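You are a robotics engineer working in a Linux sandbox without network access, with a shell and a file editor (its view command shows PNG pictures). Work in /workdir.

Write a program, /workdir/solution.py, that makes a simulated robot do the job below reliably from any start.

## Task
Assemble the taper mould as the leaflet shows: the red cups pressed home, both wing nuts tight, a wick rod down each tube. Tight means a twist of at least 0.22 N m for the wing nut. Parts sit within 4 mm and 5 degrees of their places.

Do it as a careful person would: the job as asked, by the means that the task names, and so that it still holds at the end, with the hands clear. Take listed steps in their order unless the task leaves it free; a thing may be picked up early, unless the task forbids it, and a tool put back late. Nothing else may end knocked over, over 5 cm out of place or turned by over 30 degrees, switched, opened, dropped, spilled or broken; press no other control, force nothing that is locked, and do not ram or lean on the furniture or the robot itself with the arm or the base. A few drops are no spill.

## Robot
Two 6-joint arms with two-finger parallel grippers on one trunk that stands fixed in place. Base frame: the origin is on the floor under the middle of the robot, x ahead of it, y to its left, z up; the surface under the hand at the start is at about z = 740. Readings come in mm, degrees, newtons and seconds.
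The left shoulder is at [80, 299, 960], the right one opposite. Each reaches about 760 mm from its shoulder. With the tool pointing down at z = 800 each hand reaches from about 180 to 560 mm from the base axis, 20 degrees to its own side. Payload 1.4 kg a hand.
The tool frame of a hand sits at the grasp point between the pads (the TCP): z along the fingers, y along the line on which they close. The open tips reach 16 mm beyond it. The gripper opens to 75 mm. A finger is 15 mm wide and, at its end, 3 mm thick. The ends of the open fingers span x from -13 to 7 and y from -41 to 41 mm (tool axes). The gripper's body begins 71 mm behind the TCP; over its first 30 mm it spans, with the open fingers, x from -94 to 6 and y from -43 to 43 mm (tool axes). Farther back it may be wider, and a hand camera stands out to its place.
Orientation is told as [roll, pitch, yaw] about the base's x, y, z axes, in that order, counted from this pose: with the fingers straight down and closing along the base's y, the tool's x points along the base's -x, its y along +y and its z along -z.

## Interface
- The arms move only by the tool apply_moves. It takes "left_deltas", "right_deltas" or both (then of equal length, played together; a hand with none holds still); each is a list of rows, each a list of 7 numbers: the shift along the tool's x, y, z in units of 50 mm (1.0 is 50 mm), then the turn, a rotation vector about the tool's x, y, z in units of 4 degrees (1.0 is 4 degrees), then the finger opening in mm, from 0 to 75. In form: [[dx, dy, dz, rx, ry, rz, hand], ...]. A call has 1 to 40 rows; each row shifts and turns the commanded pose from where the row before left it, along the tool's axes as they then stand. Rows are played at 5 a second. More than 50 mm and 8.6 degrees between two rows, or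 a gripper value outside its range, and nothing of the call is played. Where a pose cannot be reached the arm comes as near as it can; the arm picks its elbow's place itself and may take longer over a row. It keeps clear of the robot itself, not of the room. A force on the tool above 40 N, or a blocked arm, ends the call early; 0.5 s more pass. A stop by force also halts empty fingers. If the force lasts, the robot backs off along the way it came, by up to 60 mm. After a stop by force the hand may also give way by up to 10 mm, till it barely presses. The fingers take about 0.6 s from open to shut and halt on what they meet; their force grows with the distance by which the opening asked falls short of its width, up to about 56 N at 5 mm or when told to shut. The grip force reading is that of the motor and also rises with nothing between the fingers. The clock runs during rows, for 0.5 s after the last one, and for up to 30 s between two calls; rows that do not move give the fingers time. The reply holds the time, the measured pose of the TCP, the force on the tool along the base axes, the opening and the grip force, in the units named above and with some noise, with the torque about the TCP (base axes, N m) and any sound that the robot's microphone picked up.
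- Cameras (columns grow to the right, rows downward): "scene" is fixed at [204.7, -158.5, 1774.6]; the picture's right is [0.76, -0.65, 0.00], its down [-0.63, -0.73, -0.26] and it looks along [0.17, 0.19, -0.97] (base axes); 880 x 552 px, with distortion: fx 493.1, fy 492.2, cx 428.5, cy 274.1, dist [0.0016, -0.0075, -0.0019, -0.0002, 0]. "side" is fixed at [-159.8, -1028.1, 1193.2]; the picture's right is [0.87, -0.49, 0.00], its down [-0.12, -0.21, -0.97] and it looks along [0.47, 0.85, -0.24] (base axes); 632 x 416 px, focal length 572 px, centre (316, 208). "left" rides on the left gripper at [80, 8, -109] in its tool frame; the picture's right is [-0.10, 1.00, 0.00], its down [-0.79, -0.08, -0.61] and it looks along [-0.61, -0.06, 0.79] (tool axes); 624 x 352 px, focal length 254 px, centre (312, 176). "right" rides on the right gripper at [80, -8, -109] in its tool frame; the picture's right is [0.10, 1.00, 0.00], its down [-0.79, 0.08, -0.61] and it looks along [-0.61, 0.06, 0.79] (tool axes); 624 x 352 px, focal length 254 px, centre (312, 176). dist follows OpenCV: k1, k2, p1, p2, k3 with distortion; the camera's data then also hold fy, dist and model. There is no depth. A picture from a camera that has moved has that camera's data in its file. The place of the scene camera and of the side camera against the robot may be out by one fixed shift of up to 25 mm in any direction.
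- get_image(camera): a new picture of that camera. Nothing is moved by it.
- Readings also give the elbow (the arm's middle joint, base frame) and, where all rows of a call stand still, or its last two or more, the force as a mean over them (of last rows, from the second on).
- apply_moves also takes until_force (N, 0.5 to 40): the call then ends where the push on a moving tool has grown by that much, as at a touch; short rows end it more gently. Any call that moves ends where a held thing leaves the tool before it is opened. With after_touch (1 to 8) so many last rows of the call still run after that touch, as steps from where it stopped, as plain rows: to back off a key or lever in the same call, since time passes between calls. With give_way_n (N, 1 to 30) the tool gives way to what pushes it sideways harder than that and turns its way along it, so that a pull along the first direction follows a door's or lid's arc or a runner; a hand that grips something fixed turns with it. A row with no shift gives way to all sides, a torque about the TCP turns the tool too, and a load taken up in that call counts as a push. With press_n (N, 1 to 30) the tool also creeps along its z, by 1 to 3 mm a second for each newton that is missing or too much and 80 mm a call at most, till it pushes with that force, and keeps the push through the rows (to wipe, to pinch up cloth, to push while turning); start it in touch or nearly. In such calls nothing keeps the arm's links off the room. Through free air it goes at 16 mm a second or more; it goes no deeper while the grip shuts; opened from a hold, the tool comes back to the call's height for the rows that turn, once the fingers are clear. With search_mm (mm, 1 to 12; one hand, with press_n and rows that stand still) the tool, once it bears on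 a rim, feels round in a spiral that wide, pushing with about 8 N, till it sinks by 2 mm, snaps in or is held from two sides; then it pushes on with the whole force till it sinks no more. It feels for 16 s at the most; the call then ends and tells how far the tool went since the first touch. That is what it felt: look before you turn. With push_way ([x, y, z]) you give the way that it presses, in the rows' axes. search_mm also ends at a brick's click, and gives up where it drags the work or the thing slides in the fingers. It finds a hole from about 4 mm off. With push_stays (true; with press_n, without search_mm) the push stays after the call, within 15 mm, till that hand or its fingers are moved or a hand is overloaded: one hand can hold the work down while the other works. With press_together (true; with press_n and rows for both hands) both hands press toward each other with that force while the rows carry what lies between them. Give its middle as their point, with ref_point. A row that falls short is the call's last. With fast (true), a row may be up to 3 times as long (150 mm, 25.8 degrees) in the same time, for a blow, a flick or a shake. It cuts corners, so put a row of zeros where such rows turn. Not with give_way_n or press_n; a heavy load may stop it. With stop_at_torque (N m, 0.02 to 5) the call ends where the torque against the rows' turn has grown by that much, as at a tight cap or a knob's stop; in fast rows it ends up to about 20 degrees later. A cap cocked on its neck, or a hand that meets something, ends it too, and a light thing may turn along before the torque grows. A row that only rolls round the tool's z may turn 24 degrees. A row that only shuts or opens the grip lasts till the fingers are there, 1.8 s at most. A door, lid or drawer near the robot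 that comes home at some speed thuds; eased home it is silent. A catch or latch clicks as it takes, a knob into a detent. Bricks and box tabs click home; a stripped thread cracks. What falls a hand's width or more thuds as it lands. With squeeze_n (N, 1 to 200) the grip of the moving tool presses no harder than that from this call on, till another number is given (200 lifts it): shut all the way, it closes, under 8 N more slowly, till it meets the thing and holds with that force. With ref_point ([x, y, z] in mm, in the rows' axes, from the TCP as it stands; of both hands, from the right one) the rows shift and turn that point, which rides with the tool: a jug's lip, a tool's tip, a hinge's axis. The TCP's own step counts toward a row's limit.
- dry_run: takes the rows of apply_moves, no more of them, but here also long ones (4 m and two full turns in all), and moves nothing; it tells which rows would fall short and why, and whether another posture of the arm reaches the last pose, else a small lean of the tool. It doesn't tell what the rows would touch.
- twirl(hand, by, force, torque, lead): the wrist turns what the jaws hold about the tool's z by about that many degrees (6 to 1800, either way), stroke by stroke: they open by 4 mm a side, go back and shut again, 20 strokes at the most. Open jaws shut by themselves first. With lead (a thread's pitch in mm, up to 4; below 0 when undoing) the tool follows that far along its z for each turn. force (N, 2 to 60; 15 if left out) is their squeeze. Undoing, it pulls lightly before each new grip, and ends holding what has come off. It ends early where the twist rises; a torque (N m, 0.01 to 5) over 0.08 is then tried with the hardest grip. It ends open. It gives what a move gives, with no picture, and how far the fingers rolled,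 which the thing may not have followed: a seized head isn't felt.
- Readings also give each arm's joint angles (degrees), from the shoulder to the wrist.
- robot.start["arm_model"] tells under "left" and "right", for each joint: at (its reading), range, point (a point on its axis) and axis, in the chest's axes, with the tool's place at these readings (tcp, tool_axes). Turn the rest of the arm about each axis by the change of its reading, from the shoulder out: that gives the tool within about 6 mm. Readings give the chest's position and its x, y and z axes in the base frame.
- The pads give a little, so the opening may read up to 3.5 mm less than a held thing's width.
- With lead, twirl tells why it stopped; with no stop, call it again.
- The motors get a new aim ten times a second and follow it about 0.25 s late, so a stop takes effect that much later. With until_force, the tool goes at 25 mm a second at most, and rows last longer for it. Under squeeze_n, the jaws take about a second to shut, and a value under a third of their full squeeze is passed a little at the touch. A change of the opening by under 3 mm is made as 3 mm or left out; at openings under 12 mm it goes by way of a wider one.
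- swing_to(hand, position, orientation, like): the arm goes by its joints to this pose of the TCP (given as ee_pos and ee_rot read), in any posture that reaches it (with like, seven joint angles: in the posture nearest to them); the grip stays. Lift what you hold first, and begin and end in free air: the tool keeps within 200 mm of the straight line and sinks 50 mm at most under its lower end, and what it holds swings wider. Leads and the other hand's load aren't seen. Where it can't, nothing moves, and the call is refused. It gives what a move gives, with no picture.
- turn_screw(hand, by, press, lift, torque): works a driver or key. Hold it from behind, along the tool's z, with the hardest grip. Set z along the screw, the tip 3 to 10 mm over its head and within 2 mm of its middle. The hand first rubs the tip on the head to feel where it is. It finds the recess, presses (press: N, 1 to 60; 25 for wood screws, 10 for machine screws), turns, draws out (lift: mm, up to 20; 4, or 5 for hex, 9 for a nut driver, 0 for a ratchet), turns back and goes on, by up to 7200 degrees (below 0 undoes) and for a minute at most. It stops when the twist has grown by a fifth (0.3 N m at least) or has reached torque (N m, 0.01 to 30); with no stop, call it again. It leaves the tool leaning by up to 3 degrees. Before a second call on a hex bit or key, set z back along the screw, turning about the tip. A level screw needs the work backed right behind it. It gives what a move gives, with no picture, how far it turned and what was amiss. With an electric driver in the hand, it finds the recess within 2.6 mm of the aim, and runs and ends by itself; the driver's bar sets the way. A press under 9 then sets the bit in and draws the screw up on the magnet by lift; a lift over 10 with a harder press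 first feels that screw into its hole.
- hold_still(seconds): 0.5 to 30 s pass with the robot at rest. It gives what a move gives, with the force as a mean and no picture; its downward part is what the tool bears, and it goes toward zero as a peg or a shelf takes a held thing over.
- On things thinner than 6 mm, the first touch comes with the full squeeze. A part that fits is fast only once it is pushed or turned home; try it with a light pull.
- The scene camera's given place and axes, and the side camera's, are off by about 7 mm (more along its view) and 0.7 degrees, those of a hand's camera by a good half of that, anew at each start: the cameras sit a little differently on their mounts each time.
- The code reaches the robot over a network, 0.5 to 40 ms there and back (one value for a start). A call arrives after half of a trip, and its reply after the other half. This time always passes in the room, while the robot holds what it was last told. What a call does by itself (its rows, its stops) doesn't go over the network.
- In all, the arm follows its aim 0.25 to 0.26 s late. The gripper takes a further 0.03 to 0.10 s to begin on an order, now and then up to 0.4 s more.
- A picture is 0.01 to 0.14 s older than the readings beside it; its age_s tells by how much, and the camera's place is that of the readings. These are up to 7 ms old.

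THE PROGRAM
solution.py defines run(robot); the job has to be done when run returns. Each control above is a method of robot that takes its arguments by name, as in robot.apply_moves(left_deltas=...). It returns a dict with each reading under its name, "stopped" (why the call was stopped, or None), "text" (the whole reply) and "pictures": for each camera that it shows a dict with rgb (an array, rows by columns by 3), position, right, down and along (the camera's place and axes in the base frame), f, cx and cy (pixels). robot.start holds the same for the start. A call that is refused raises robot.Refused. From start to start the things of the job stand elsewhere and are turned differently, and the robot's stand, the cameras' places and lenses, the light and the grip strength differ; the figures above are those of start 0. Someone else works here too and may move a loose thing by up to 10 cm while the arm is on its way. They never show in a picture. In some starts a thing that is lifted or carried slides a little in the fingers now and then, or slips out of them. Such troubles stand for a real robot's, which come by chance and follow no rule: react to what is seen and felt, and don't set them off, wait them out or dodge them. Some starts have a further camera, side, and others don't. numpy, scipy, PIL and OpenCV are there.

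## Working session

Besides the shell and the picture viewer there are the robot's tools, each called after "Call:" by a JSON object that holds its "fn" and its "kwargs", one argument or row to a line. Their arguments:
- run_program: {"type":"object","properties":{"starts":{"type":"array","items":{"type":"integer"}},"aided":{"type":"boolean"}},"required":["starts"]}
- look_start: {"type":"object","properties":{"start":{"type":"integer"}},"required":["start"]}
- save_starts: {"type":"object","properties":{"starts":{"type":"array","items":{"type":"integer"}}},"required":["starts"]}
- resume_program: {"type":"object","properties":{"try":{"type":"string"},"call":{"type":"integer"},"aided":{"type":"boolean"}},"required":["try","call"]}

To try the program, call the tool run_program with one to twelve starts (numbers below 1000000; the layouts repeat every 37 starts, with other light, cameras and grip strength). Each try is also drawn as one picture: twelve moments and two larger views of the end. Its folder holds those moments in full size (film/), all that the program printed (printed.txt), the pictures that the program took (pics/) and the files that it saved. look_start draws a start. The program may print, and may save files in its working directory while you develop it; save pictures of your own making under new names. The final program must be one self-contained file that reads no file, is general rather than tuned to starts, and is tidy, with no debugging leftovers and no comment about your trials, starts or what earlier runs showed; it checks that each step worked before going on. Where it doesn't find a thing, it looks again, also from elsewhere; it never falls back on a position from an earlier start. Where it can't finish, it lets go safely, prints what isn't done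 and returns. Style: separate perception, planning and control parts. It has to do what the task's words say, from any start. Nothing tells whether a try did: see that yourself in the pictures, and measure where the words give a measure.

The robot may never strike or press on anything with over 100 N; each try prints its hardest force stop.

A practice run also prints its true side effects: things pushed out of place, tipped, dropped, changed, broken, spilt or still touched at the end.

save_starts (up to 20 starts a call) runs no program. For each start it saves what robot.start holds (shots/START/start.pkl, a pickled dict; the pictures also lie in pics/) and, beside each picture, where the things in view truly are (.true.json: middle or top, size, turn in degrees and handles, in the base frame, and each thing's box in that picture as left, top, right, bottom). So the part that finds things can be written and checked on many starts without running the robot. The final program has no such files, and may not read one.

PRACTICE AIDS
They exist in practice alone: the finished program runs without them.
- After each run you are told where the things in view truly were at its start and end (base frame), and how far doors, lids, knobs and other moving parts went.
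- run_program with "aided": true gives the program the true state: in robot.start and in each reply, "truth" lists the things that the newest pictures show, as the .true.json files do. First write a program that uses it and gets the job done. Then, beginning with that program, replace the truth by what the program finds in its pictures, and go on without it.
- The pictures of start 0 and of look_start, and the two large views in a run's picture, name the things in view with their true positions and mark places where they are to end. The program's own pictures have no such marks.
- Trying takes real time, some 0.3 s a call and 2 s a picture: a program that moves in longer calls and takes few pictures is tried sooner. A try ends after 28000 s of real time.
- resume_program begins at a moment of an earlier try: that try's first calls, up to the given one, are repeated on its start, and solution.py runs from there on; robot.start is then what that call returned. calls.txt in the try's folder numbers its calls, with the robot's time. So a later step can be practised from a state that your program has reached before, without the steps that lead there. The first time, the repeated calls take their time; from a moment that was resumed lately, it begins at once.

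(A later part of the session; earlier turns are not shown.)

```bash
cd /workdir/dev; cat src/i_plans.py
```

```text
# ======================================================================================================
# Planning: grips and moves
# ======================================================================================================

ENTRY = {CUP: 15.0, TUBE: 18.0, PLATE: 31.0, NUT: 16.0, ROD: 103.0}  # from where a part is lowered into its place
FINGER_ROOM, RELEASE_ROOM = 8.0, 5.0
REGRIP_COST = 8.0
# For turning, a nut is held by its hub, with the tool tipped so that the wrist stays over the stud.
HUB_GRIP = pose(about(EY, -15 * DEG) @ FINGERS_DOWN, 1.5 * EZ) @ pose(position=(-1, 0, -13.5))
SWEEP, WING_ROOM = 95 * DEG, 52.0


@dataclass
class Grips:
    """Ways to hold a part: the tool's poses in the part's frame, and how poor each is."""

    tools: np.ndarray
    costs: np.ndarray

    def __getitem__(self, chosen):
        return Grips(self.tools[chosen], self.costs[chosen])


def make_grips(*families):
    """Each family: the turn about the part's z and x, the points taken and the pads' points, with costs."""
    tools, costs = [], []
    for spin, skew, points, pads in families:
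        turned = about(EZ, spin * DEG) @ about(EX, skew * DEG) @ about(EY, np.arange(-180, 180, 7.5) * DEG) @ FINGERS_DOWN
        for *point, point_cost in points:
            for x, z, pad_cost in pads:
                tools.append(pose(turned, point) @ pose(position=(-x, 0, -z)))
                costs += [point_cost + pad_cost + abs(skew) / 10] * len(turned)
    return Grips(np.concatenate(tools), np.array(costs))


TIP_PADS = [(-1, 10, 0), (-0.5, 12, 0.6), (-7, 7.5, 0.3), (-6, 10, 1.0), (2.5, 12.5, 1.2)]
PLATE_POINTS = [(x, 0, 0, (x / 90) ** 2) for x in range(-120, 121, 30)]
GRIPS = {
    CUP: make_grips((0, 0, [(0, 0, 5, 0), (0, 0, 9, 0.3)], [(-1, 10, 0.2), (-3, 6, 0), (-1, 12.5, 1.5)])),
    TUBE: make_grips((0, 0, [(0, 0, 25, 0), (0, 0, 8, 0.5)], [(-1, 9, 0.6), (-3, 3, 0), (-1, 12, 1.8)])),
    PLATE: make_grips(*[(0, skew, PLATE_POINTS, [(-1, 9, 0.6), (-4, 1, 0)]) for skew in (0, 14, -14, 22, -22)]),
    NUT: make_grips((0, 0, [(0, 0, 0.5, 0)], TIP_PADS[:2]), (90, 0, [(0, 0, 8.1, 1)], [(-2, 7, 0)])),
    ROD: make_grips((0, 0, [(0, 0, 3, 0)], [(-1, 9, 0)]), (90, 0, [(0, 0, 0, 1)], TIP_PADS[:3])),
}


def pinches(part, any_way):
    """Grips across a squat part as it lies: along its x, or from any side."""
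    yaw, skew, tilt = grid(np.arange(0, 360, 15 if any_way else 180) * DEG, np.array([0, -12, 12, -24, 24])[:1 + 4 * any_way] * DEG,
                           np.arange(-48, 49, 12 if any_way else 4) * DEG)
    across = yaw_of(part.frame) + np.pi / 2
    rotations = about(EZ, across + yaw) @ about(EX, skew) @ about(EY, tilt) @ FINGERS_DOWN
    points, closing = carry(part.frame, part.kind.wires), rotations[..., 1]
    spans = closing @ points.T
    ends = np.stack([np.exp((sign * spans - (sign * spans).max(1, keepdims=True)) / 0.7) for sign in (1, -1)], 1)
    contacts = ends @ points / ends.sum(-1, keepdims=True)
    opposed = angle_between(contacts[:, 0] - contacts[:, 1], closing) < 28 * DEG
    contacts = np.where(opposed[:, None, None], contacts, part.middle)
    lowest = np.take_along_axis(contacts, contacts[..., 2:].argmin(1)[:, None], 1)[:, 0]
    lowest += closing * ((spans.max(1) + spans.min(1)) / 2 - (lowest * closing).sum(1))[:, None]
    sideways = np.arange(-10, 11, 2.0)[:, None, None] * unit(np.cross(closing, EZ))
    tools = shifted(pose(rotations, lowest) @ pose(position=(2, 0, -7)), sideways)
    tools = shifted(tools, np.maximum(1 - tip_clearance(tools, np.ptp(spans, axis=1) + 2 * FINGER_ROOM), 0)[..., None] * EZ)
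    edges = faces(FINGER_PAD[:, ::2])
    margins = -(carry(invert(tools), contacts)[..., ::2] @ edges[:, :2].T + edges[:, 2]).max(-1).max(-1)
    best = (np.minimum(margins, 4) - 0.01 * norm(sideways)).argmax(0), np.arange(len(yaw))
    costs = 3.0 * ~opposed + abs(np.sin(yaw)) + np.maximum(2.5 - margins[best], 0) ** 2 / 2
    return Grips(invert(part.frame) @ tools[best], costs)[margins[best] > -0.5]


def tip_clearance(tools, openings):
    """How high the fingertips stay over the ground as they open this wide."""
    sides = (np.asarray(openings)[..., None] / 2 + 3) * np.array([-1, -0.5, 0.5, 1])
    points = (carry(tools, FINGER_PAD)[..., None, :, :] + sides[..., None, None] * tools[..., None, None, :3, 1])
    return (points[..., 2] - ground(points)).min((-1, -2))


def widths(kind, tools):
    """How wide a part is between the fingers, for poses of the tool in its frame."""
    return np.ptp(tools[..., :3, 1] @ kind.vertices.T, axis=-1)


def displaced(grip, meant, actual):
    """The grip that results from another tool pose than was meant; the fingers centre the part and square it."""
    return grip @ nudged(np.eye(4), difference(invert(meant) @ actual, np.eye(4)) * (1, 0, 1, 0, 1, 0))


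@dataclass
class Taking:
    """A plan to take a part, with the cost of all that follows from it."""

    cost: float = np.inf
    side: str = None
    part: Part = None
    tool: np.ndarray = None
    grip: np.ndarray = None  # the tool's pose in the part's frame once the fingers have shut

    @property
    def opening(self):
        return widths(self.part.kind, invert(self.part.frame) @ self.tool) + 2 * FINGER_ROOM


@dataclass
class Putting:
    """A plan to put a held part into a place or, without one, down for a new grip."""

    cost: float = np.inf
    goal: np.ndarray = None
    place: int = None


@dataclass
class Turning:
    """A plan to turn a nut. The hand rolls round an axis that leans toward its shoulder as far as it has to."""

    cost: float = np.inf
    side: str = None
    azimuth: float = 0.0
    lean: float = 0.0

    @property
    def attitude(self):
        return about(EZ, self.azimuth) @ about(EY, -self.lean)

    def tools(self, centre, rolls):
        return pose(self.attitude @ about(EZ, rolls), centre) @ HUB_GRIP

    def roll(self, tool):
        return yaw_of(self.attitude.T @ rot(tool @ invert(HUB_GRIP)))

    def first_roll(self, nut):
        """The roll farthest back at which the wings lie between the fingers."""
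        return SWEEP - (SWEEP + self.azimuth - yaw_of(nut.frame)) % np.pi


def spins(kind, free=False):
    """The turns about a part's z that make no difference."""
    return pose(about(EZ, np.arange(0, 360, 15 if kind.round or free else 180) * DEG))


def lift_height(part):
    """How far a part has to be lifted straight up before it can be carried off."""
    if stands(part, ROD):
        return ENTRY[ROD] if abs(part.frame[1, 3]) < BASE[:, 1].max() else RACK[:, 2].max() - MAT_TOP + 7
    return 30.0


def cheapest(plans):
    return min(plans, key=lambda plan: plan.cost)


class Planner:
    """Chooses the arm, the grip and the way of each move."""

    def __init__(self, workspace, models):
        self.workspace, self.models = workspace, models
        self.used_rests = []  # those of the part that is being worked on; none is used twice

    def obstacles(self, but=None):
        """All but one part. Once the guide plate is on, it and the tubes are as firm as a floor."""
        parts = [part for part in self.workspace.parts if part is not but]
        firm = [part for part in parts if part.place is not None and part.kind in (PLATE, TUBE)
                and self.workspace.mounted(PLATE)]
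        room = [self.workspace.platform + np.sign(PLATFORM - PLATFORM.mean(0)) * 12] + (self.workspace.leaflet or [])
        return Obstacles([piece for part in parts if part not in firm for piece in part.pieces] + FIXTURES + room,
                         FLOORS + [part.pieces[0] for part in firm])

    def rate(self, side, tools, openings, rise, obstacles, costs, keep=3, target=None):
        """For a table of tool poses, the cheapest of each column that can be reached from straight above.

        The hand has to be clear of the obstacles whether open or shut, and of the target while it is open.
        Gives the costs and the rows.
        """
        model, shape = self.models[side], tools.shape[:2]
        costs = np.where(slant(tools) < 62 * DEG, costs + np.zeros(shape), np.inf)
        live = np.isfinite(costs)
        joints = np.zeros((3, *shape, 6))
        joints[:, live] = model.solve(shifted(tools[live], np.array([0, 0.4, 1])[:, None, None] * rise * EZ))[0]
        costs[live] += strain(model, joints[0, live]) + strain(model, joints[2, live]) / 2 + joints[0, live, 5] ** 2 / 5
        openings = openings + np.zeros(shape)
        checked = ~np.isfinite(costs) | (openings > WIDE_OPEN)
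        costs[checked] = np.inf
        for _ in range(4):
            rank = np.argsort(np.argsort(np.where(checked, np.inf, costs), 0), 0)
            due = ~checked & (rank < keep) & (costs < np.where(checked, costs, np.inf).min(0) - 0.2)
            if due.any():
                wide = arm_balls(model, joints[:, due], openings[due])
                shut = arm_balls(model, joints[:2, due], np.maximum(openings[due] - 2.3 * FINGER_ROOM, 0))
                gaps = obstacles.gaps(np.r_[wide, shut], at_work=True).min(0)
                gaps = gaps if target is None else np.minimum(gaps, target.gaps(wide).min(0))
                crowding = 2 * np.maximum((GOOD_GAP - gaps) / (GOOD_GAP - LEAST_GAP), 0) ** 2
                costs[due] += np.where(gaps > LEAST_GAP, crowding, np.inf)
                checked |= due
        costs[~checked] = np.inf
        return costs.min(0), costs.argmin(0)

    def takings(self, side, part, grips, obstacles):
        """The cost of taking a part with each grip, and the tool's poses for it.

        The fingers may come askew to the flag of a standing rod; they turn it as they shut.
        """
        kind, frame = part.kind, part.frame
        if kind.round and part.tilt > 3 * DEG:
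            frame = pose(about(EZ, np.arctan2(frame[1, 2], frame[0, 2])) @ about(EY, part.tilt), pos(frame))
        turns = spins(kind, free=stands(part, ROD)) if grips is GRIPS[kind] else (invert(frame) @ part.frame)[None]
        tools = (frame @ turns)[:, None] @ grips.tools
        skew = np.arcsin(abs(tools[..., 2, 1]).clip(0, 1))
        costs = grips.costs + (slant(tools) / (45 * DEG)) ** 2 + np.where(skew < 40 * DEG, (skew / (25 * DEG)) ** 2, np.inf)
        if stands(part, ROD):
            askew = abs(turns[:, 1, :1]) * np.where(abs(grips.tools[:, 1, 1]) > 0.5, 1, 10)
            costs = costs + np.where(askew < 0.8, 2 * askew ** 2, np.inf)
        openings = widths(kind, turns[:, None] @ grips.tools) + 2 * FINGER_ROOM
        costs, rows = self.rate(side, tools, openings, lift_height(part), obstacles, costs,
                                target=Obstacles(part.pieces, []))
        return costs, tools[rows, np.arange(len(rows))]

    def fittings(self, side, kind, place, grips, obstacles):
        """The cost of putting a part into its place with each grip, and the part's poses for it."""
        goals = PLACES[kind][place] @ spins(kind, free=kind is NUT)
        tools = goals[:, None] @ grips.tools
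        costs = (slant(tools) / (25 * DEG if kind in (CUP, NUT) else 35 * DEG)) ** 2
        costs += (norm(pos(grips.tools)[:, :2]) / 28) ** 2 * (kind is PLATE)
        costs[slant(tools) > (33 if kind is NUT else 53) * DEG] = np.inf
        openings = widths(kind, grips.tools) + 2 * RELEASE_ROOM
        costs, rows = self.rate(side, tools, openings, max(ENTRY[kind], 25), obstacles, costs)
        return costs, goals[rows]

    def spots(self, part):
        """Free places on the mat to put a part down at: some that both arms reach, and some handy for each."""
        x, y = grid(np.arange(-120, 141, 15.0), np.arange(-270, 281, 15.0))
        places = np.c_[x, y]
        boxes = bounds(self.workspace.pieces(part) + FIXTURES + [BASE] + RESTS)[..., :2]
        room = norm(np.maximum(boxes[:, 0] - places[:, None], places[:, None] - boxes[:, 1]).clip(0)).min(1)
        room = room - min(part.kind.radius, 25)
        costs = np.where(room > 8, 4 * np.maximum(1 - room / 45, 0) ** 2, np.inf)
        reaches = np.array([norm(places - pos(model.shoulder())[:2]) for model in self.models.values()])
        chosen = []
        for awkwardness in [reaches.max(0), abs(reaches[0] - 400), abs(reaches[1] - 400)] * 3:
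            best = np.argmin(costs + awkwardness / 50)
            if np.isfinite(costs[best]):
                chosen.append(np.r_[places[best], MAT_TOP])
                costs[norm(places - places[best]) < 40] = np.inf
        return chosen

    def rests(self, part):
        """Groups of poses in which a part could wait for a new grip, the most useful first."""
        def free(frames):
            balls = np.pad(carry(frames, kind.wires), ((0, 0), (0, 0), (0, 1)))
            used = np.array(self.used_rests + [part.frame])[:, None]
            again = (norm(pos(frames) - pos(used)) < 20) & (angle_between(axis_of(frames), axis_of(used)) < 25 * DEG)
            return frames[(others.gaps(balls) > 8) & ~again.any(0)]

        kind, others = part.kind, Obstacles(self.workspace.pieces(part) + FIXTURES, [])
        if kind is ROD:
            yield [PLACES[ROD][place] for place in self.workspace.free_places(ROD)[:-1]]
        if kind is PLATE:
            yield free(shifted(resting_plate(), np.array([(-23, y, 0) for y in (42, -42, 0)])))
        spots = self.spots(part)
        for rotation in [swing(up, EZ) for up in kind.rests[:2]] * bool(spots):
            yaws = np.arange(12) * 150 if rotation[2, 2] < 0.99 else [0] if kind.round else (0, 90, 45, 135)
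            frames = np.array([pose(about(EZ, yaw * DEG) @ rotation, spot) for spot in spots for yaw in yaws])
            frames = lowered(kind, shifted(frames, -rot(frames) @ kind.middle))
            yield free(frames[(ground(carry(frames, kind.wires)) == MAT_TOP).all(1)])

    def settings(self, side, kind, rest, grips, obstacles):
        """The cost of putting a part down with each grip so that it comes to a rest, and its poses for it.

        A squat part may be let go tipped; it rights itself.
        """
        turns = spins(kind) if axis_of(rest)[2] > 0.9 or kind.round else np.eye(4)[None]
        frames, tips = (rest @ turns)[:, None], np.array([0, 10, 19, 26, 32, 37])[:, None, None] * DEG
        if kind is not NUT and (kind is not CUP or axis_of(rest)[2] < 0.9):
            tips = tips[:1]
        tools = frames @ grips.tools
        rotations = turn(unit(np.cross(axis_of(tools), -EZ)) * np.minimum(tips, slant(tools))[..., None]) @ rot(frames)
        positions = carry(rest, kind.middle) - rotations @ kind.middle
        positions[..., 2] = carry(rest, kind.vertices)[:, 2].min() - (rotations[..., 2, :] @ kind.vertices.T).min(-1)
        goals = pose(rotations, positions).reshape(-1, len(grips.costs), 4, 4)
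        tools = goals @ grips.tools
        costs = np.repeat((tips[:, 0] / (17 * DEG)) ** 2, len(turns), 0) + (slant(tools) / (45 * DEG)) ** 2
        openings = widths(kind, grips.tools) + 2 * RELEASE_ROOM
        falls = np.maximum(1 - tip_clearance(tools, openings), 0)
        goals, tools = (shifted(frames, falls[..., None] * EZ) for frames in (goals, tools))
        costs = np.where((abs(tools[..., 2, 1]) < 0.6) & (falls < 8), costs + (falls / 2.5) ** 2, np.inf)
        costs, rows = self.rate(side, tools, openings, lift_height(Part(kind, rest)), obstacles, costs, keep=5)
        return costs, goals[rows, np.arange(len(rows))]

    def finishes(self, side, kind, grips, obstacles):
        """For each grip, the best way straight into a free place.

        Rods fill the tube farthest from the rack first. A tube that has drawn a cup out goes back to that socket.
        """
        free = self.workspace.free_places(kind)
        urgent = [place for place, cup in self.workspace.mounted(CUP).items() if cup.slack and place in free]
        options = [(*self.fittings(side, kind, place, grips, obstacles), place)
                   for place in (free[-1:] if kind is ROD else urgent or free)]
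        return [cheapest(Putting(costs[i], goals[i], place) for costs, goals, place in options)
                for i in range(len(grips.costs))]

    def prospect(self, part, obstacles, finish_costs):
        """The cost of going on with a part that waits somewhere, by the better arm."""
        pinched = part.kind is NUT and part.tilt > 30 * DEG
        grips = pinches(part, False) if pinched else GRIPS[part.kind]
        awry = slant(grips.tools) / DEG
        righting = np.where(awry < (86 if pinched else 76), 4 + (np.maximum(awry - 55, 0) / 12) ** 2, 2 * REGRIP_COST)
        return min((self.takings(side, part, grips, obstacles)[0]
                    + np.minimum(np.inf if pinched else finish_costs[side], REGRIP_COST + righting)).min()
                   for side in self.models)

    def detours(self, side, part, grips, obstacles, finish_costs):
        """For each grip, the best way to put a part down so that either arm can go on from there."""
        kind, best = part.kind, [Putting()] * len(grips.costs)
        for rests in self.rests(part):
            found = 0
            for rest in rests:
                costs, goals = self.settings(side, kind, rest, grips, obstacles)
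                if np.isfinite(costs).any():
                    waiting = Part(kind, rest)
                    prospect = min(self.prospect(waiting, obstacles, finish_costs), 4 * REGRIP_COST)
                    place = next((i for i, frame in enumerate(PLACES[kind]) if frame is rest), None)
                    best = [cheapest([old, Putting(REGRIP_COST + cost + prospect, goal, place)])
                            for old, cost, goal in zip(best, costs, goals)]
                    found += prospect < REGRIP_COST + (4 if axis_of(rest)[2] > 0.9 else 8)
                    if found > 2:
                        return best
            if found:
                break
        return best

    def finish_costs(self, kind, obstacles):
        return {side: np.array([putting.cost for putting in self.finishes(side, kind, GRIPS[kind], obstacles)])
                for side in self.models}

    def plan_taking(self, parts, sides=SIDES):
        """The best way to take one of these parts of a kind: for its place if that can be, else for a detour."""
        kind, obstacles = parts[0].kind, {part: self.obstacles(but=part) for part in parts}
        finish_costs, best = self.finish_costs(kind, obstacles[parts[0]]), Taking()
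        for any_way in (False, True)[:2 if kind in (CUP, NUT) else 1]:
            options = []
            for part in parts:
                grips = pinches(part, any_way) if any_way or (kind is NUT and part.tilt > 30 * DEG) else GRIPS[kind]
                options += [(side, part, grips, *self.takings(side, part, grips, obstacles[part]))
                            for side in sides if len(grips.costs)]
            for side, part, grips, costs, tools in options:
                if grips is GRIPS[kind]:
                    i = np.argmin(costs + finish_costs[side])
                    best = cheapest([best, Taking(costs[i] + finish_costs[side][i], side, part, tools[i], grips.tools[i])])
            for side, part, grips, costs, tools in sorted(options, key=lambda option: option[3].min()):
                if best.cost > REGRIP_COST + costs.min() + 4:
                    chosen = np.argsort(costs)[:min(70, np.isfinite(costs).sum())]
                    detours = self.detours(side, part, grips[chosen], obstacles[part], finish_costs)
                    best = cheapest([best] + [Taking(costs[i] + detour.cost, side, part, tools[i], grips.tools[i])
                                              for i, detour in zip(chosen, detours)])
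            if np.isfinite(best.cost):
                break
        return best

    def revised(self, plan):
        """A plan to take a part, made to fit what the latest picture shows of it."""
        part, before = plan.part, plan.part.frame
        if part not in self.workspace.parts:
            raise Interrupted("the part isn't where it was")
        self.workspace.sharpen(part)
        change, ideal = difference(part.frame, before), part.frame @ invert(before) @ plan.tool
        tools = np.stack([ideal, pose(rot(plan.tool), pos(ideal))])[int(stands(part, ROD)):]
        costs = self.rate(plan.side, tools[None], plan.opening, lift_height(part), self.obstacles(but=part), 0.0)[0]
        slight = norm(change[:3]) < 2.5 and norm(change[3:]) < 8 * DEG
        if norm(change[:3]) > 15 or norm(change[3:]) > 15 * DEG or not (slight or np.isfinite(costs).any()):
            raise Interrupted("the part lies otherwise than it seemed")
        plan.tool = tools[0 if costs[0] < costs[-1] + 0.5 else -1]
        plan.grip = displaced(plan.grip, ideal, plan.tool)
        return plan

    def plan_turning(self, nut):
        obstacles, centre, plans = self.obstacles(but=nut), pos(PLACES[NUT][nut.place]) - 3 * EZ, []
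        for side, model in self.models.items():
            x, y, _ = centre - pos(model.shoulder())
            for lean in np.arange(0, 17, 2) * DEG:
                plan = Turning(0.0, side, np.arctan2(y, x), lean)
                tools = plan.tools(centre, np.linspace(-SWEEP, SWEEP, 13))
                plan.cost = self.rate(side, tools[None], WING_ROOM, 15, obstacles, 0.0)[0].max() + (lean / (8 * DEG)) ** 2
                plans.append(plan)
        return cheapest(plans)

    def viewpoint(self, point, poorness, screens, distances):
        """The side and the joints for a close look at a point; poorness rates the directions to the camera."""
        yaw, skew, tilt, distance = grid(np.arange(0, 360, 15) * DEG, np.array([-25, 0, 25]) * DEG,
                                         np.arange(-45, 46, 15) * DEG, distances)
        rotations = about(EZ, yaw) @ about(EX, skew) @ about(EY, tilt) @ FINGERS_DOWN
        obstacles, best = self.obstacles(), (np.inf, None, None)
        for side in SIDES:
            seat = self.models[side].seat()
            tools = pose(rotations, point) @ pose(position=-carry(seat, distance[:, None] * (0, -0.1, 1)))
            eyes = pos(tools @ seat)
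            costs = poorness(unit(eyes - point)) + 20 * screened(point, eyes, screens) + distance / 50
            costs += np.where(pos(tools)[:, 2] > point[2] + 30, (slant(tools) / (45 * DEG)) ** 2, np.inf)
            cost, row = self.rate(side, tools[:, None], WIDE_OPEN, 10, obstacles, costs[:, None], keep=20)
            best = min(best, (cost[0], side, self.models[side].solve(tools[row[0]])[0]), key=lambda entry: entry[0])
        return best[1:]

    def plan_pressing(self, part):
        """The most upright way to grip a part that sits in its place."""
        plans, grips = [], GRIPS[part.kind]
        for side in self.models:
            costs, tools = self.takings(side, part, grips, self.obstacles(but=part))
            costs += (slant(tools) / (15 * DEG)) ** 2
            plans.append(Taking(costs.min(), side, part, tools[costs.argmin()], grips.tools[costs.argmin()]))
        return cheapest(plans)

    def plan_putting(self, side, part, grip, handicap=0.0):
        """The best way on with a part that is held with this pose of the tool in its frame.

        The handicap counts against putting it straight into its place.
        """
        grips, obstacles = Grips(grip[None], np.zeros(1)), self.obstacles(but=part)
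        plans = self.finishes(side, part.kind, grips, obstacles)
        plans[0].cost += handicap
        if plans[0].cost > REGRIP_COST + 4:
            plans += self.detours(side, part, grips, obstacles, self.finish_costs(part.kind, obstacles))
        return cheapest(plans)
```

```bash
cd /workdir/dev; cat src/m_arm.py src/n_hand.py
```

```text
# ======================================================================================================
# Control: one arm
# ======================================================================================================

JOINT_STIFFNESS = np.array([80, 80, 80, 10, 10, 10]) * 1e3
JOINT_DRAG = np.array([0.25, 0.7, 0.6, 0.45, 0.42, 0.44]) * DEG
ROWS_PER_CALL = 40
ROW_UNITS = np.repeat([50, 4 * DEG], 3)
ROW_GRAIN = np.repeat([0.1, 0.01 * DEG], 3)  # rows in whole steps of this are followed exactly
SHAKE = JOINT_DRAG * (1.6, 1, -1, 1, 1, 1)
PULSE = np.array([0.25, 0.5, 0.7, 0.85, 1, 1, 0.75, 0.5, 0.25, 0])


def check(stopped):
    if stopped:
        raise Interrupted(stopped)


def within_row_limits(start, commands):
    """The joint vectors, with further ones between those that lie too far apart for one row."""
    starts = np.r_[start[None], commands[:-1]]
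    steps = difference(forward(commands), forward(starts))
    counts = np.maximum(norm(steps[:, :3]) / 47, norm(steps[:, 3:]) / (8.3 * DEG)).astype(int) + 1
    return np.concatenate([np.linspace(a, b, count + 1)[1:] for a, b, count in zip(starts, commands, counts)])


class Arm:
    """Moves one arm by its joints, keeps track of what it was last told, and learns where it truly is."""

    def __init__(self, robot, side, board, random):
        self.robot, self.side, self.random, self.sounds = robot, side, random, ""
        self._read(robot.start)
        self.command, self.command_known = self.joints, False
        self.opening, self.bias = WIDE_OPEN, np.zeros(6)
        picture = robot.start["pictures"][side]
        seat = invert(shoulder_frame(side) @ forward(self.joints)) @ View(picture).camera
        self.model = ArmModel(invert(board) @ shoulder_frame(side), seat)

    def _read(self, reply):
        def reading(name):
            return np.array(reply[f"{self.side}_{name}"], float)

        joints = read_joints(self.side, reading("joint angles"))
        reported = invert(shoulder_frame(self.side)) @ read_pose(reading("ee_pos"), reading("ee_rot"))
        weights = 1 / np.r_[np.full(3, 0.12), np.full(3, 0.08 * DEG)]
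        slopes, gap = jacobian(joints) * weights[:, None], difference(reported, forward(joints)) * weights
        self.joints = joints + np.linalg.solve(slopes.T @ slopes + np.eye(6) / (0.07 * DEG) ** 2, slopes.T @ gap)
        self.force, self.moment = reading("wrist_force"), reading("moment")
        self.width, self.grip_force, self.reply = float(reading("gripper_width")), reading("finger_force"), reply
        self.sounds += " ".join(line for line in reply["text"].splitlines() if line.startswith("heard"))

    @property
    def play_sides(self):
        return np.tanh((self.command - self.joints) / (0.15 * DEG))

    @property
    def tool(self):
        return self.model.tool(self.joints, self.play_sides)

    def play(self, commands, opening=None, **options):
        """Plays one row for each commanded joint vector. Gives the reason if the robot stopped it early."""
        self.opening = self.opening if opening is None else float(np.clip(opening, 0, WIDE_OPEN))
        commands = within_row_limits(self.command, np.array(commands))
        for first in range(0, len(commands), ROWS_PER_CALL):
            rows, frame = [], forward(self.command)
            for goal in forward(commands[first:first + ROWS_PER_CALL]):
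                step = (difference(invert(frame) @ goal, np.eye(4)) / ROW_GRAIN).round() * ROW_GRAIN
                frame = frame @ nudged(np.eye(4), step)
                rows.append([*(step / ROW_UNITS).tolist(), self.opening])
            self._read(self.robot.apply_moves(**{f"{self.side}_deltas": rows}, **options))
            self.command = inverse(frame)[0]
            if self.reply["stopped"]:
                self.command, self.command_known = self.joints, False
                return self.reply["stopped"]
        return None

    def rest(self, rows=1, opening=None, **options):
        return self.play([self.command] * rows, opening, **options)

    def anchor(self):
        """Tells the robot the present pose outright, so that the rows start from a known one. In free air only."""
        frame = shoulder_frame(self.side) @ forward(self.joints)
        joints = self.joints
        try:
            self._read(self.robot.swing_to(hand=self.side, position=pos(frame).tolist(),
                                           orientation=pose_angles(frame).tolist()))
        except self.robot.Refused:
            return
        self.command, self.command_known = joints, not self.reply["stopped"]

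    def paced(self, path, speed):
        """Rows along a path of joint vectors, eased at both ends, at about this many mm for each row."""
        path = np.r_[self.command[None], path]
        frames = forward(path)
        steps = difference(frames[1:], frames[:-1])
        lengths = np.max([norm(steps[:, :3]), 290 * norm(steps[:, 3:]), 290 * abs(np.diff(path, axis=0)).max(1)], 0)
        run = np.r_[0, np.cumsum(lengths + 1e-6)]
        count = int(run[-1] / speed) + 2
        pace = np.minimum(1, np.minimum(np.arange(count) + 1, count - np.arange(count)) / 2.5)
        stations = np.cumsum(pace) / pace.sum() * run[-1]
        return np.stack([np.interp(stations, run, column) for column in path.T], 1)

    def follow(self, path, speed=30.0, opening=None, **options):
        """Moves along a path of joint readings, leading each joint by what its friction holds it back."""
        path = np.r_[self.joints[None], path]
        lead, leads = self.command - self.joints - self.bias, []
        for step in np.diff(path, axis=0):
            lead = np.clip(lead + 3 * step, -JOINT_DRAG, JOINT_DRAG)
            leads.append(lead)
        return self.play(self.paced(path[1:] + self.bias + leads, speed), opening, **options)

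    def shake(self, path, rocking=SHAKE):
        """Rocks the joints as they go along a path, and less and less at its end, so that friction leaves them there."""
        swings = np.r_[np.full(len(path) - 1, 1.6), np.linspace(1.6, 0.6, 7), 0]
        path = np.r_[path, [path[-1]] * 7]
        return self.play(path + (swings * (-1.0) ** np.arange(len(swings))[::-1])[:, None] * rocking)

    def creep(self, tools, point=(0, 0, 0), weight=0.0):
        """Shakes along poses near the present one. The first joint, whose play is the worst, stays where it is.

        The others make up for it at a point that rides with the tool, and bear down on it with a weight (N).
        Gives the readings that they aimed at.
        """
        joints = self.model.solve(tools)[0]
        slopes = jacobian(self.joints, point) * np.repeat([1, 40], 3)[:, None]
        lack = joints[:, 0] - self.joints[0] - self.model.values[ArmModel.PLAY][0] * self.play_sides[0]
        joints[:, 1:] += lack[:, None] * np.linalg.lstsq(slopes[:, 1:], slopes[:, 0], rcond=None)[0]
        commands = np.c_[np.full(len(joints), self.command[0]), (joints + self.bias)[:, 1:]]
        check(self.shake(commands + self.yielding(-weight * EZ, point), SHAKE * (np.arange(6) > 0)))
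        return joints[-1]

    def miss(self, goal, point):
        return norm((carry(self.tool, point) - carry(goal, point)) * (1, 1, 0.5))

    def settle(self, goal, point=(0, 0, 0), tolerance=0.6, tries=4):
        """Brings a point that rides with the tool to its place at the goal pose."""
        for attempt in range(tries):
            aimed = self.model.solve(goal)[0]
            if attempt == 0 and abs(aimed[0] - self.joints[0]) > 0.25 * DEG:
                check(self.shake((aimed + self.bias)[None]))
            else:
                aimed = self.creep(goal[None], point)
            self.bias[1:] += (aimed - self.joints)[1:] * (0.6 if attempt == 0 else 0.4)
            if self.miss(goal, point) < tolerance:
                break

    def sink(self, goal, point=(0, 0, 0), step=2.5):
        """Creeps straight down to a pose."""
        height = max(pos(self.tool)[2] - pos(goal)[2], 0)
        heights = np.linspace(height, 0, int(height / step) + 2)[1:]
        self.creep(shifted(goal, heights[:, None] * EZ), point)

    def line(self, goal, start=None):
        """The joint readings along a straight way of the tool."""
        start = self.tool if start is None else start
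        step = difference(goal, start)
        count = int(max(norm(step[:3]), 290 * norm(step[3:])) / 8) + 1
        return self.model.solve(blend(start, goal, np.arange(1, count + 1) / count))[0]

    def yielding(self, force, point):
        """How far the command has to lead the joints for a point that rides with the tool to exert this force."""
        return force @ rot(self.model.shoulder()) @ jacobian(self.joints, point)[:3] / JOINT_STIFFNESS

    def push(self, force, point, aslant=0.0):
        """Pushes down with a point of the tool for a moment; a little outward too, where that spares the wrist."""
        shoulder = self.model.shoulder()
        lever = carry(self.tool, point) - carry(shoulder, chain(self.joints)[0][3])
        outward = unit((pos(self.tool) - pos(shoulder)) * (1, 1, 0))
        way = np.clip(lever @ outward / -lever[2], 0, aslant) * outward - EZ
        check(self.play(self.command + PULSE[:, None] * self.yielding(force * way, point)))

    def heard(self, sound):
        """Whether a sound came since it was last asked for."""
        came, self.sounds = sound in self.sounds, self.sounds.replace(sound, "")
        return came

    def picture(self):
        """A view of the hand's camera, with the hand itself hidden, placed by what is known of the arm."""
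        picture = self.robot.get_image(camera=self.side)["pictures"][self.side]
        view = View(picture)
        if self.width > WIDE_OPEN - 1 and len(self.model.seat_sightings) < 6:
            fit = locate_seat(picture, self.model.nominal_seat)
            if fit.share > 0.6:
                self.model.learn_seat(fit.frame, fit.information)
        view.camera = self.model.seat()
        view.hide(finger_pieces(self.width), 5)
        view.hide(HAND_BODY, 16)
        view.camera = self.model.camera(self.joints, self.play_sides)
        return view

    def locate(self, view):
        """Finds from the board where the camera of the latest view truly was. Tells whether that is known well."""
        doubt = self.model.camera_doubt(self.joints, self.play_sides)
        fit = locate_camera(view, doubt, self.random)
        view.fit = fit
        if fit.surprise > 60 or fit.found < 0.45 * fit.sought - 8:
            return False
        if fit.found < 50:
            return np.trace(doubt[:3, :3]) < 1.5 ** 2
        self.model.learn(self.joints, self.play_sides, fit.frame, fit.information)
        view.camera = fit.frame
        return True
# ======================================================================================================
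# Control: handling parts
# ======================================================================================================

SQUEEZE = {CUP: 5, TUBE: 25, PLATE: 45, NUT: 25, ROD: 20}
# A part is lowered in stages: the height over its place that is aimed at, and the one that shows that it is past a rim.
STAGES = {CUP: ((0, 5),), TUBE: ((5, 9), (-3, 3)), PLATE: ((15, 20), (-3, 3.5)), NUT: ((-2, 5),),
          ROD: ((88, 93), (-3, 3))}
STIRS = (0, 2.0, 3.0, 4.5, 6.0)
PUSHES = (22, 28, 33, 38, 43)  # N, as reckoned from the joints' stiffness
SLID = {CUP: 6.0, TUBE: 4.5, PLATE: 3.0, NUT: 1.0, ROD: 5.0}  # the least shift in the fingers that a picture can tell
FINGERTIPS = (0, 0, 10)
PARKED = np.array([65, -10, 0, 0, 0, 0]) * DEG


class Hand:
    """An arm at work: it travels, looks, takes parts and puts them down."""

    def __init__(self, arm, workspace, planner):
        self.arm, self.workspace, self.planner = arm, workspace, planner
        self.part = self.grip = self.place = None
        self.parked, self.failures = False, 0

    def slide(self, goal, speed=10.0):
        check(self.arm.follow(self.arm.line(goal), speed))

    def rise(self, height, speed=12.0):
        self.slide(shifted(self.arm.tool, height * EZ), speed)

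    def travel(self, joints, opening=None):
        arm = self.arm
        load = carry(invert(self.grip), self.part.kind.wires) if self.part else np.zeros((0, 3))
        width = max(arm.width, opening or 0)
        path = route(arm.model, arm.joints, joints, width, load, self.planner.obstacles())
        self.parked = False
        check(arm.follow(path, 26 if self.part else 34, opening))

    def hover(self, tool, height, opening=None):
        self.travel(raised(self.arm.model.solve(tool)[0], np.array(height)), opening)

    def park(self):
        if not self.parked:
            self.travel(PARKED * (SIDES[self.arm.side], 1, 1, 1, 1, 1))
            self.parked = True

    def observe(self):
        """Takes a picture and learns from it where the arm, what it holds and the other parts are."""
        arm = self.arm
        for _ in range(2):
            view = arm.picture()
            if self.part:
                self.follow_part(view)
                view.hide([carry(arm.tool @ invert(self.grip), piece) for piece in self.part.kind.pieces], 8)
            unhidden = view.free.copy()
            view.hide(self.workspace.pieces_in_mould(), 1)
            if arm.locate(view) and self.workspace.prepare(view, arm.side):
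                self.workspace.take_in(view)
                view = copy.copy(view)
                view.free = unhidden
                return view
            check(arm.rest(2))
        return None

    def follow_part(self, view):
        """Takes note if a view shows that the held part has moved in the fingers."""
        kind, frame = self.part.kind, invert(self.grip)
        if self.arm.width < 0.6 * widths(kind, self.grip) - 2:
            self.failures += 1
        fit = fit_held(view, self.arm.model.seat(), kind, frame, self.arm.width)
        view.held = fit
        if fit.share > 0.55 and norm(carry(fit.frame, kind.vertices) - carry(frame, kind.vertices)).max() > SLID[kind]:
            self.grip = invert(fit.frame)

    def hold(self, part, grip):
        self.part = self.workspace.held = part
        self.grip, self.failures = grip, 0

    def listen(self):
        """A pop tells that a tube has drawn its cup out of the socket."""
        if self.arm.heard("pop"):
            for place, cup in self.workspace.mounted(CUP).items():
                cup.fast &= self.place not in (place, None)

    def recover(self):
        """Gets back into free air after a move that went wrong."""
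        self.arm.rest(2)
        self.failures += 1
        if self.part and self.arm.width < 1.2:
            self.part.frame = self.arm.tool @ invert(self.grip)
            self.workspace.disturb(self.part)
            self.workspace.lose(self.part)
            self.hold(None, None)
        self.arm.follow(self.arm.line(shifted(self.arm.tool, 35 * EZ)), 12)
        if not self.arm.command_known:
            self.arm.anchor()
        self.listen()

    def grasp(self, plan):
        arm, part = self.arm, plan.part
        for height in (75.0, 28.0)[part.place is not None:]:
            self.hover(plan.tool, height, plan.opening)
            view = self.observe()
            if part.place is not None:
                self.workspace.confirm(part, view)
            plan = self.planner.revised(plan)
        low = tip_clearance(plan.tool, plan.opening) < 2.5
        arm.settle(shifted(plan.tool, (9 if part.kind is NUT else 16) * EZ), FINGERTIPS, tolerance=1.0, tries=3)
        arm.sink(shifted(plan.tool, -(4 if low else 1) * EZ), FINGERTIPS, step=3.0)
        check(arm.rest(opening=0, squeeze_n=SQUEEZE[part.kind]))
        self.workspace.disturb(part)
        if not -(10 if part.kind is CUP else 5) < arm.width - widths(part.kind, plan.grip) < 4 or arm.width < 1.2:
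            width = arm.width
            arm.rest(opening=plan.opening)
            self.workspace.lose(part)
            raise Interrupted(f"the fingers shut to {width} mm on the {part.kind.name}")
        self.workspace.parts.remove(part)
        self.hold(part, displaced(plan.grip, plan.tool, arm.tool))
        self.place, part.place = None, None

    def take(self, plan):
        self.grasp(plan)
        self.observe()
        self.rise(lift_height(self.part))

    def let_go(self, place=None):
        arm, part = self.arm, self.part
        part.frame, part.views, part.place = arm.tool @ invert(self.grip), [], place
        check(arm.rest(opening=widths(part.kind, self.grip) + 2 * RELEASE_ROOM))
        self.workspace.parts.append(part)
        self.hold(None, None)
        return part

    def put_down(self, plan):
        self.hover(plan.goal @ self.grip, lift_height(Part(self.part.kind, plan.goal)))
        self.observe()
        self.arm.settle(shifted(plan.goal, 10 * EZ) @ self.grip, tolerance=1.5, tries=1)
        self.arm.sink(shifted(plan.goal, -2.5 * EZ) @ self.grip)
        self.planner.used_rests.append(plan.goal)
        part = self.let_go()
        self.workspace.disturb(part)
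        part.frame = lowered(part.kind, levelled(part.kind, part.frame))
        self.rise(30)

    def foot(self):
        """The middle of the held part's lower end, in the tool's frame."""
        return carry(invert(self.grip), self.part.kind.vertices[:, 2].min() * EZ)

    def aim(self, goal):
        """Brings the held part right above its place."""
        arm, height = self.arm, ENTRY[self.part.kind]
        self.hover(goal @ self.grip, height + 6)
        self.observe()
        for _ in range(2):
            arm.settle(shifted(goal, height * EZ) @ self.grip, self.foot())
            self.observe()
            if arm.miss(shifted(goal, height * EZ) @ self.grip, self.foot()) < 1.0:
                break

    def height_over(self, goal):
        """How much of the way down to a pose the held part still has to go, at its highest corner."""
        ends = self.part.kind.vertices * (1, 1, 0) * (self.part.kind is PLATE)
        return (carry(self.arm.tool @ invert(self.grip), ends) - carry(goal, ends))[:, 2].max()

    def stir(self, goal, radius):
        """Rubs the held part round on the rim that it bears on, so that it drops in."""
        angles = np.linspace(0, 3 * np.pi, 32)
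        radii = radius * np.interp(angles, np.array([0, 0.4, 2.4, 3]) * np.pi, [0, 1, 1, 0])
        steps = np.zeros((len(angles), 6))
        steps[:, :3] = radii[:, None] * heading(angles) + (self.height_over(goal) - 0.7) * EZ
        steps[:, 5] = (self.part.kind is PLATE) * radii * np.sin(2.5 * angles) / STUDS[1]
        self.arm.creep(nudged(goal, steps) @ self.grip, self.foot(), weight=1.6)

    def lower_in(self, goal):
        """Lowers the held part into its place, and feels for the way wherever it sticks."""
        kind = self.part.kind
        for depth, limit in STAGES[kind]:
            for radius in STIRS:
                if radius:
                    self.stir(goal, radius)
                self.arm.sink(shifted(goal, depth * EZ) @ self.grip, self.foot(), 8.0 if kind is ROD else 2.0)
                if self.height_over(goal) > limit and radius > 2 and kind in (CUP, TUBE):
                    self.arm.push(2.5 * radius, self.foot())
                if self.height_over(goal) < limit:
                    break
            else:
                raise Interrupted(f"the {kind.name} doesn't go in")
        self.observe()
        askew = angle_between(axis_of(self.arm.tool @ invert(self.grip)), EZ) > 12 * DEG
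        if askew or self.height_over(goal) > STAGES[kind][-1][1] + 1.5:
            raise Interrupted(f"the {kind.name} has given way in the fingers")

    def press_home(self, cup):
        """Pushes the held cup, or the tube in it, down with growing force till the cup snaps in."""
        check(self.arm.rest(opening=0, squeeze_n=45))
        for force in PUSHES:
            if not cup.fast:
                self.arm.push(force, self.foot(), aslant=0.3)
                cup.fast = self.arm.heard("snap")

    def leave(self, goal, place):
        """Lets go of a part that is in its place, and checks that it stays there."""
        part = self.let_go(place)
        part.frame = goal
        self.rise(30)
        self.listen()
        self.workspace.confirm(part, self.observe())

    def insert(self, plan):
        self.place = plan.place
        self.aim(plan.goal)
        self.arm.heard("snap")
        self.lower_in(plan.goal)
        self.listen()
        if self.part.kind in (CUP, TUBE):
            cup = self.workspace.mounted(CUP)[plan.place] if self.part.kind is TUBE else self.part
            cup.fast |= self.arm.heard("snap")
            if not cup.fast and slant(self.arm.tool) < 35 * DEG:
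                self.press_home(cup)
        self.leave(plan.goal, plan.place)
        self.planner.used_rests = []

    def press(self, plan, cup):
        """Grips a cup that sits in its socket, or the tube in it, and presses it home.

        One that doesn't snap under the hardest push was home already.
        """
        goal, place = plan.part.frame, cup.place
        self.grasp(plan)
        self.place = place
        self.press_home(cup)
        cup.fast |= self.height_over(goal) < 2.5
        self.leave(goal, place)
```

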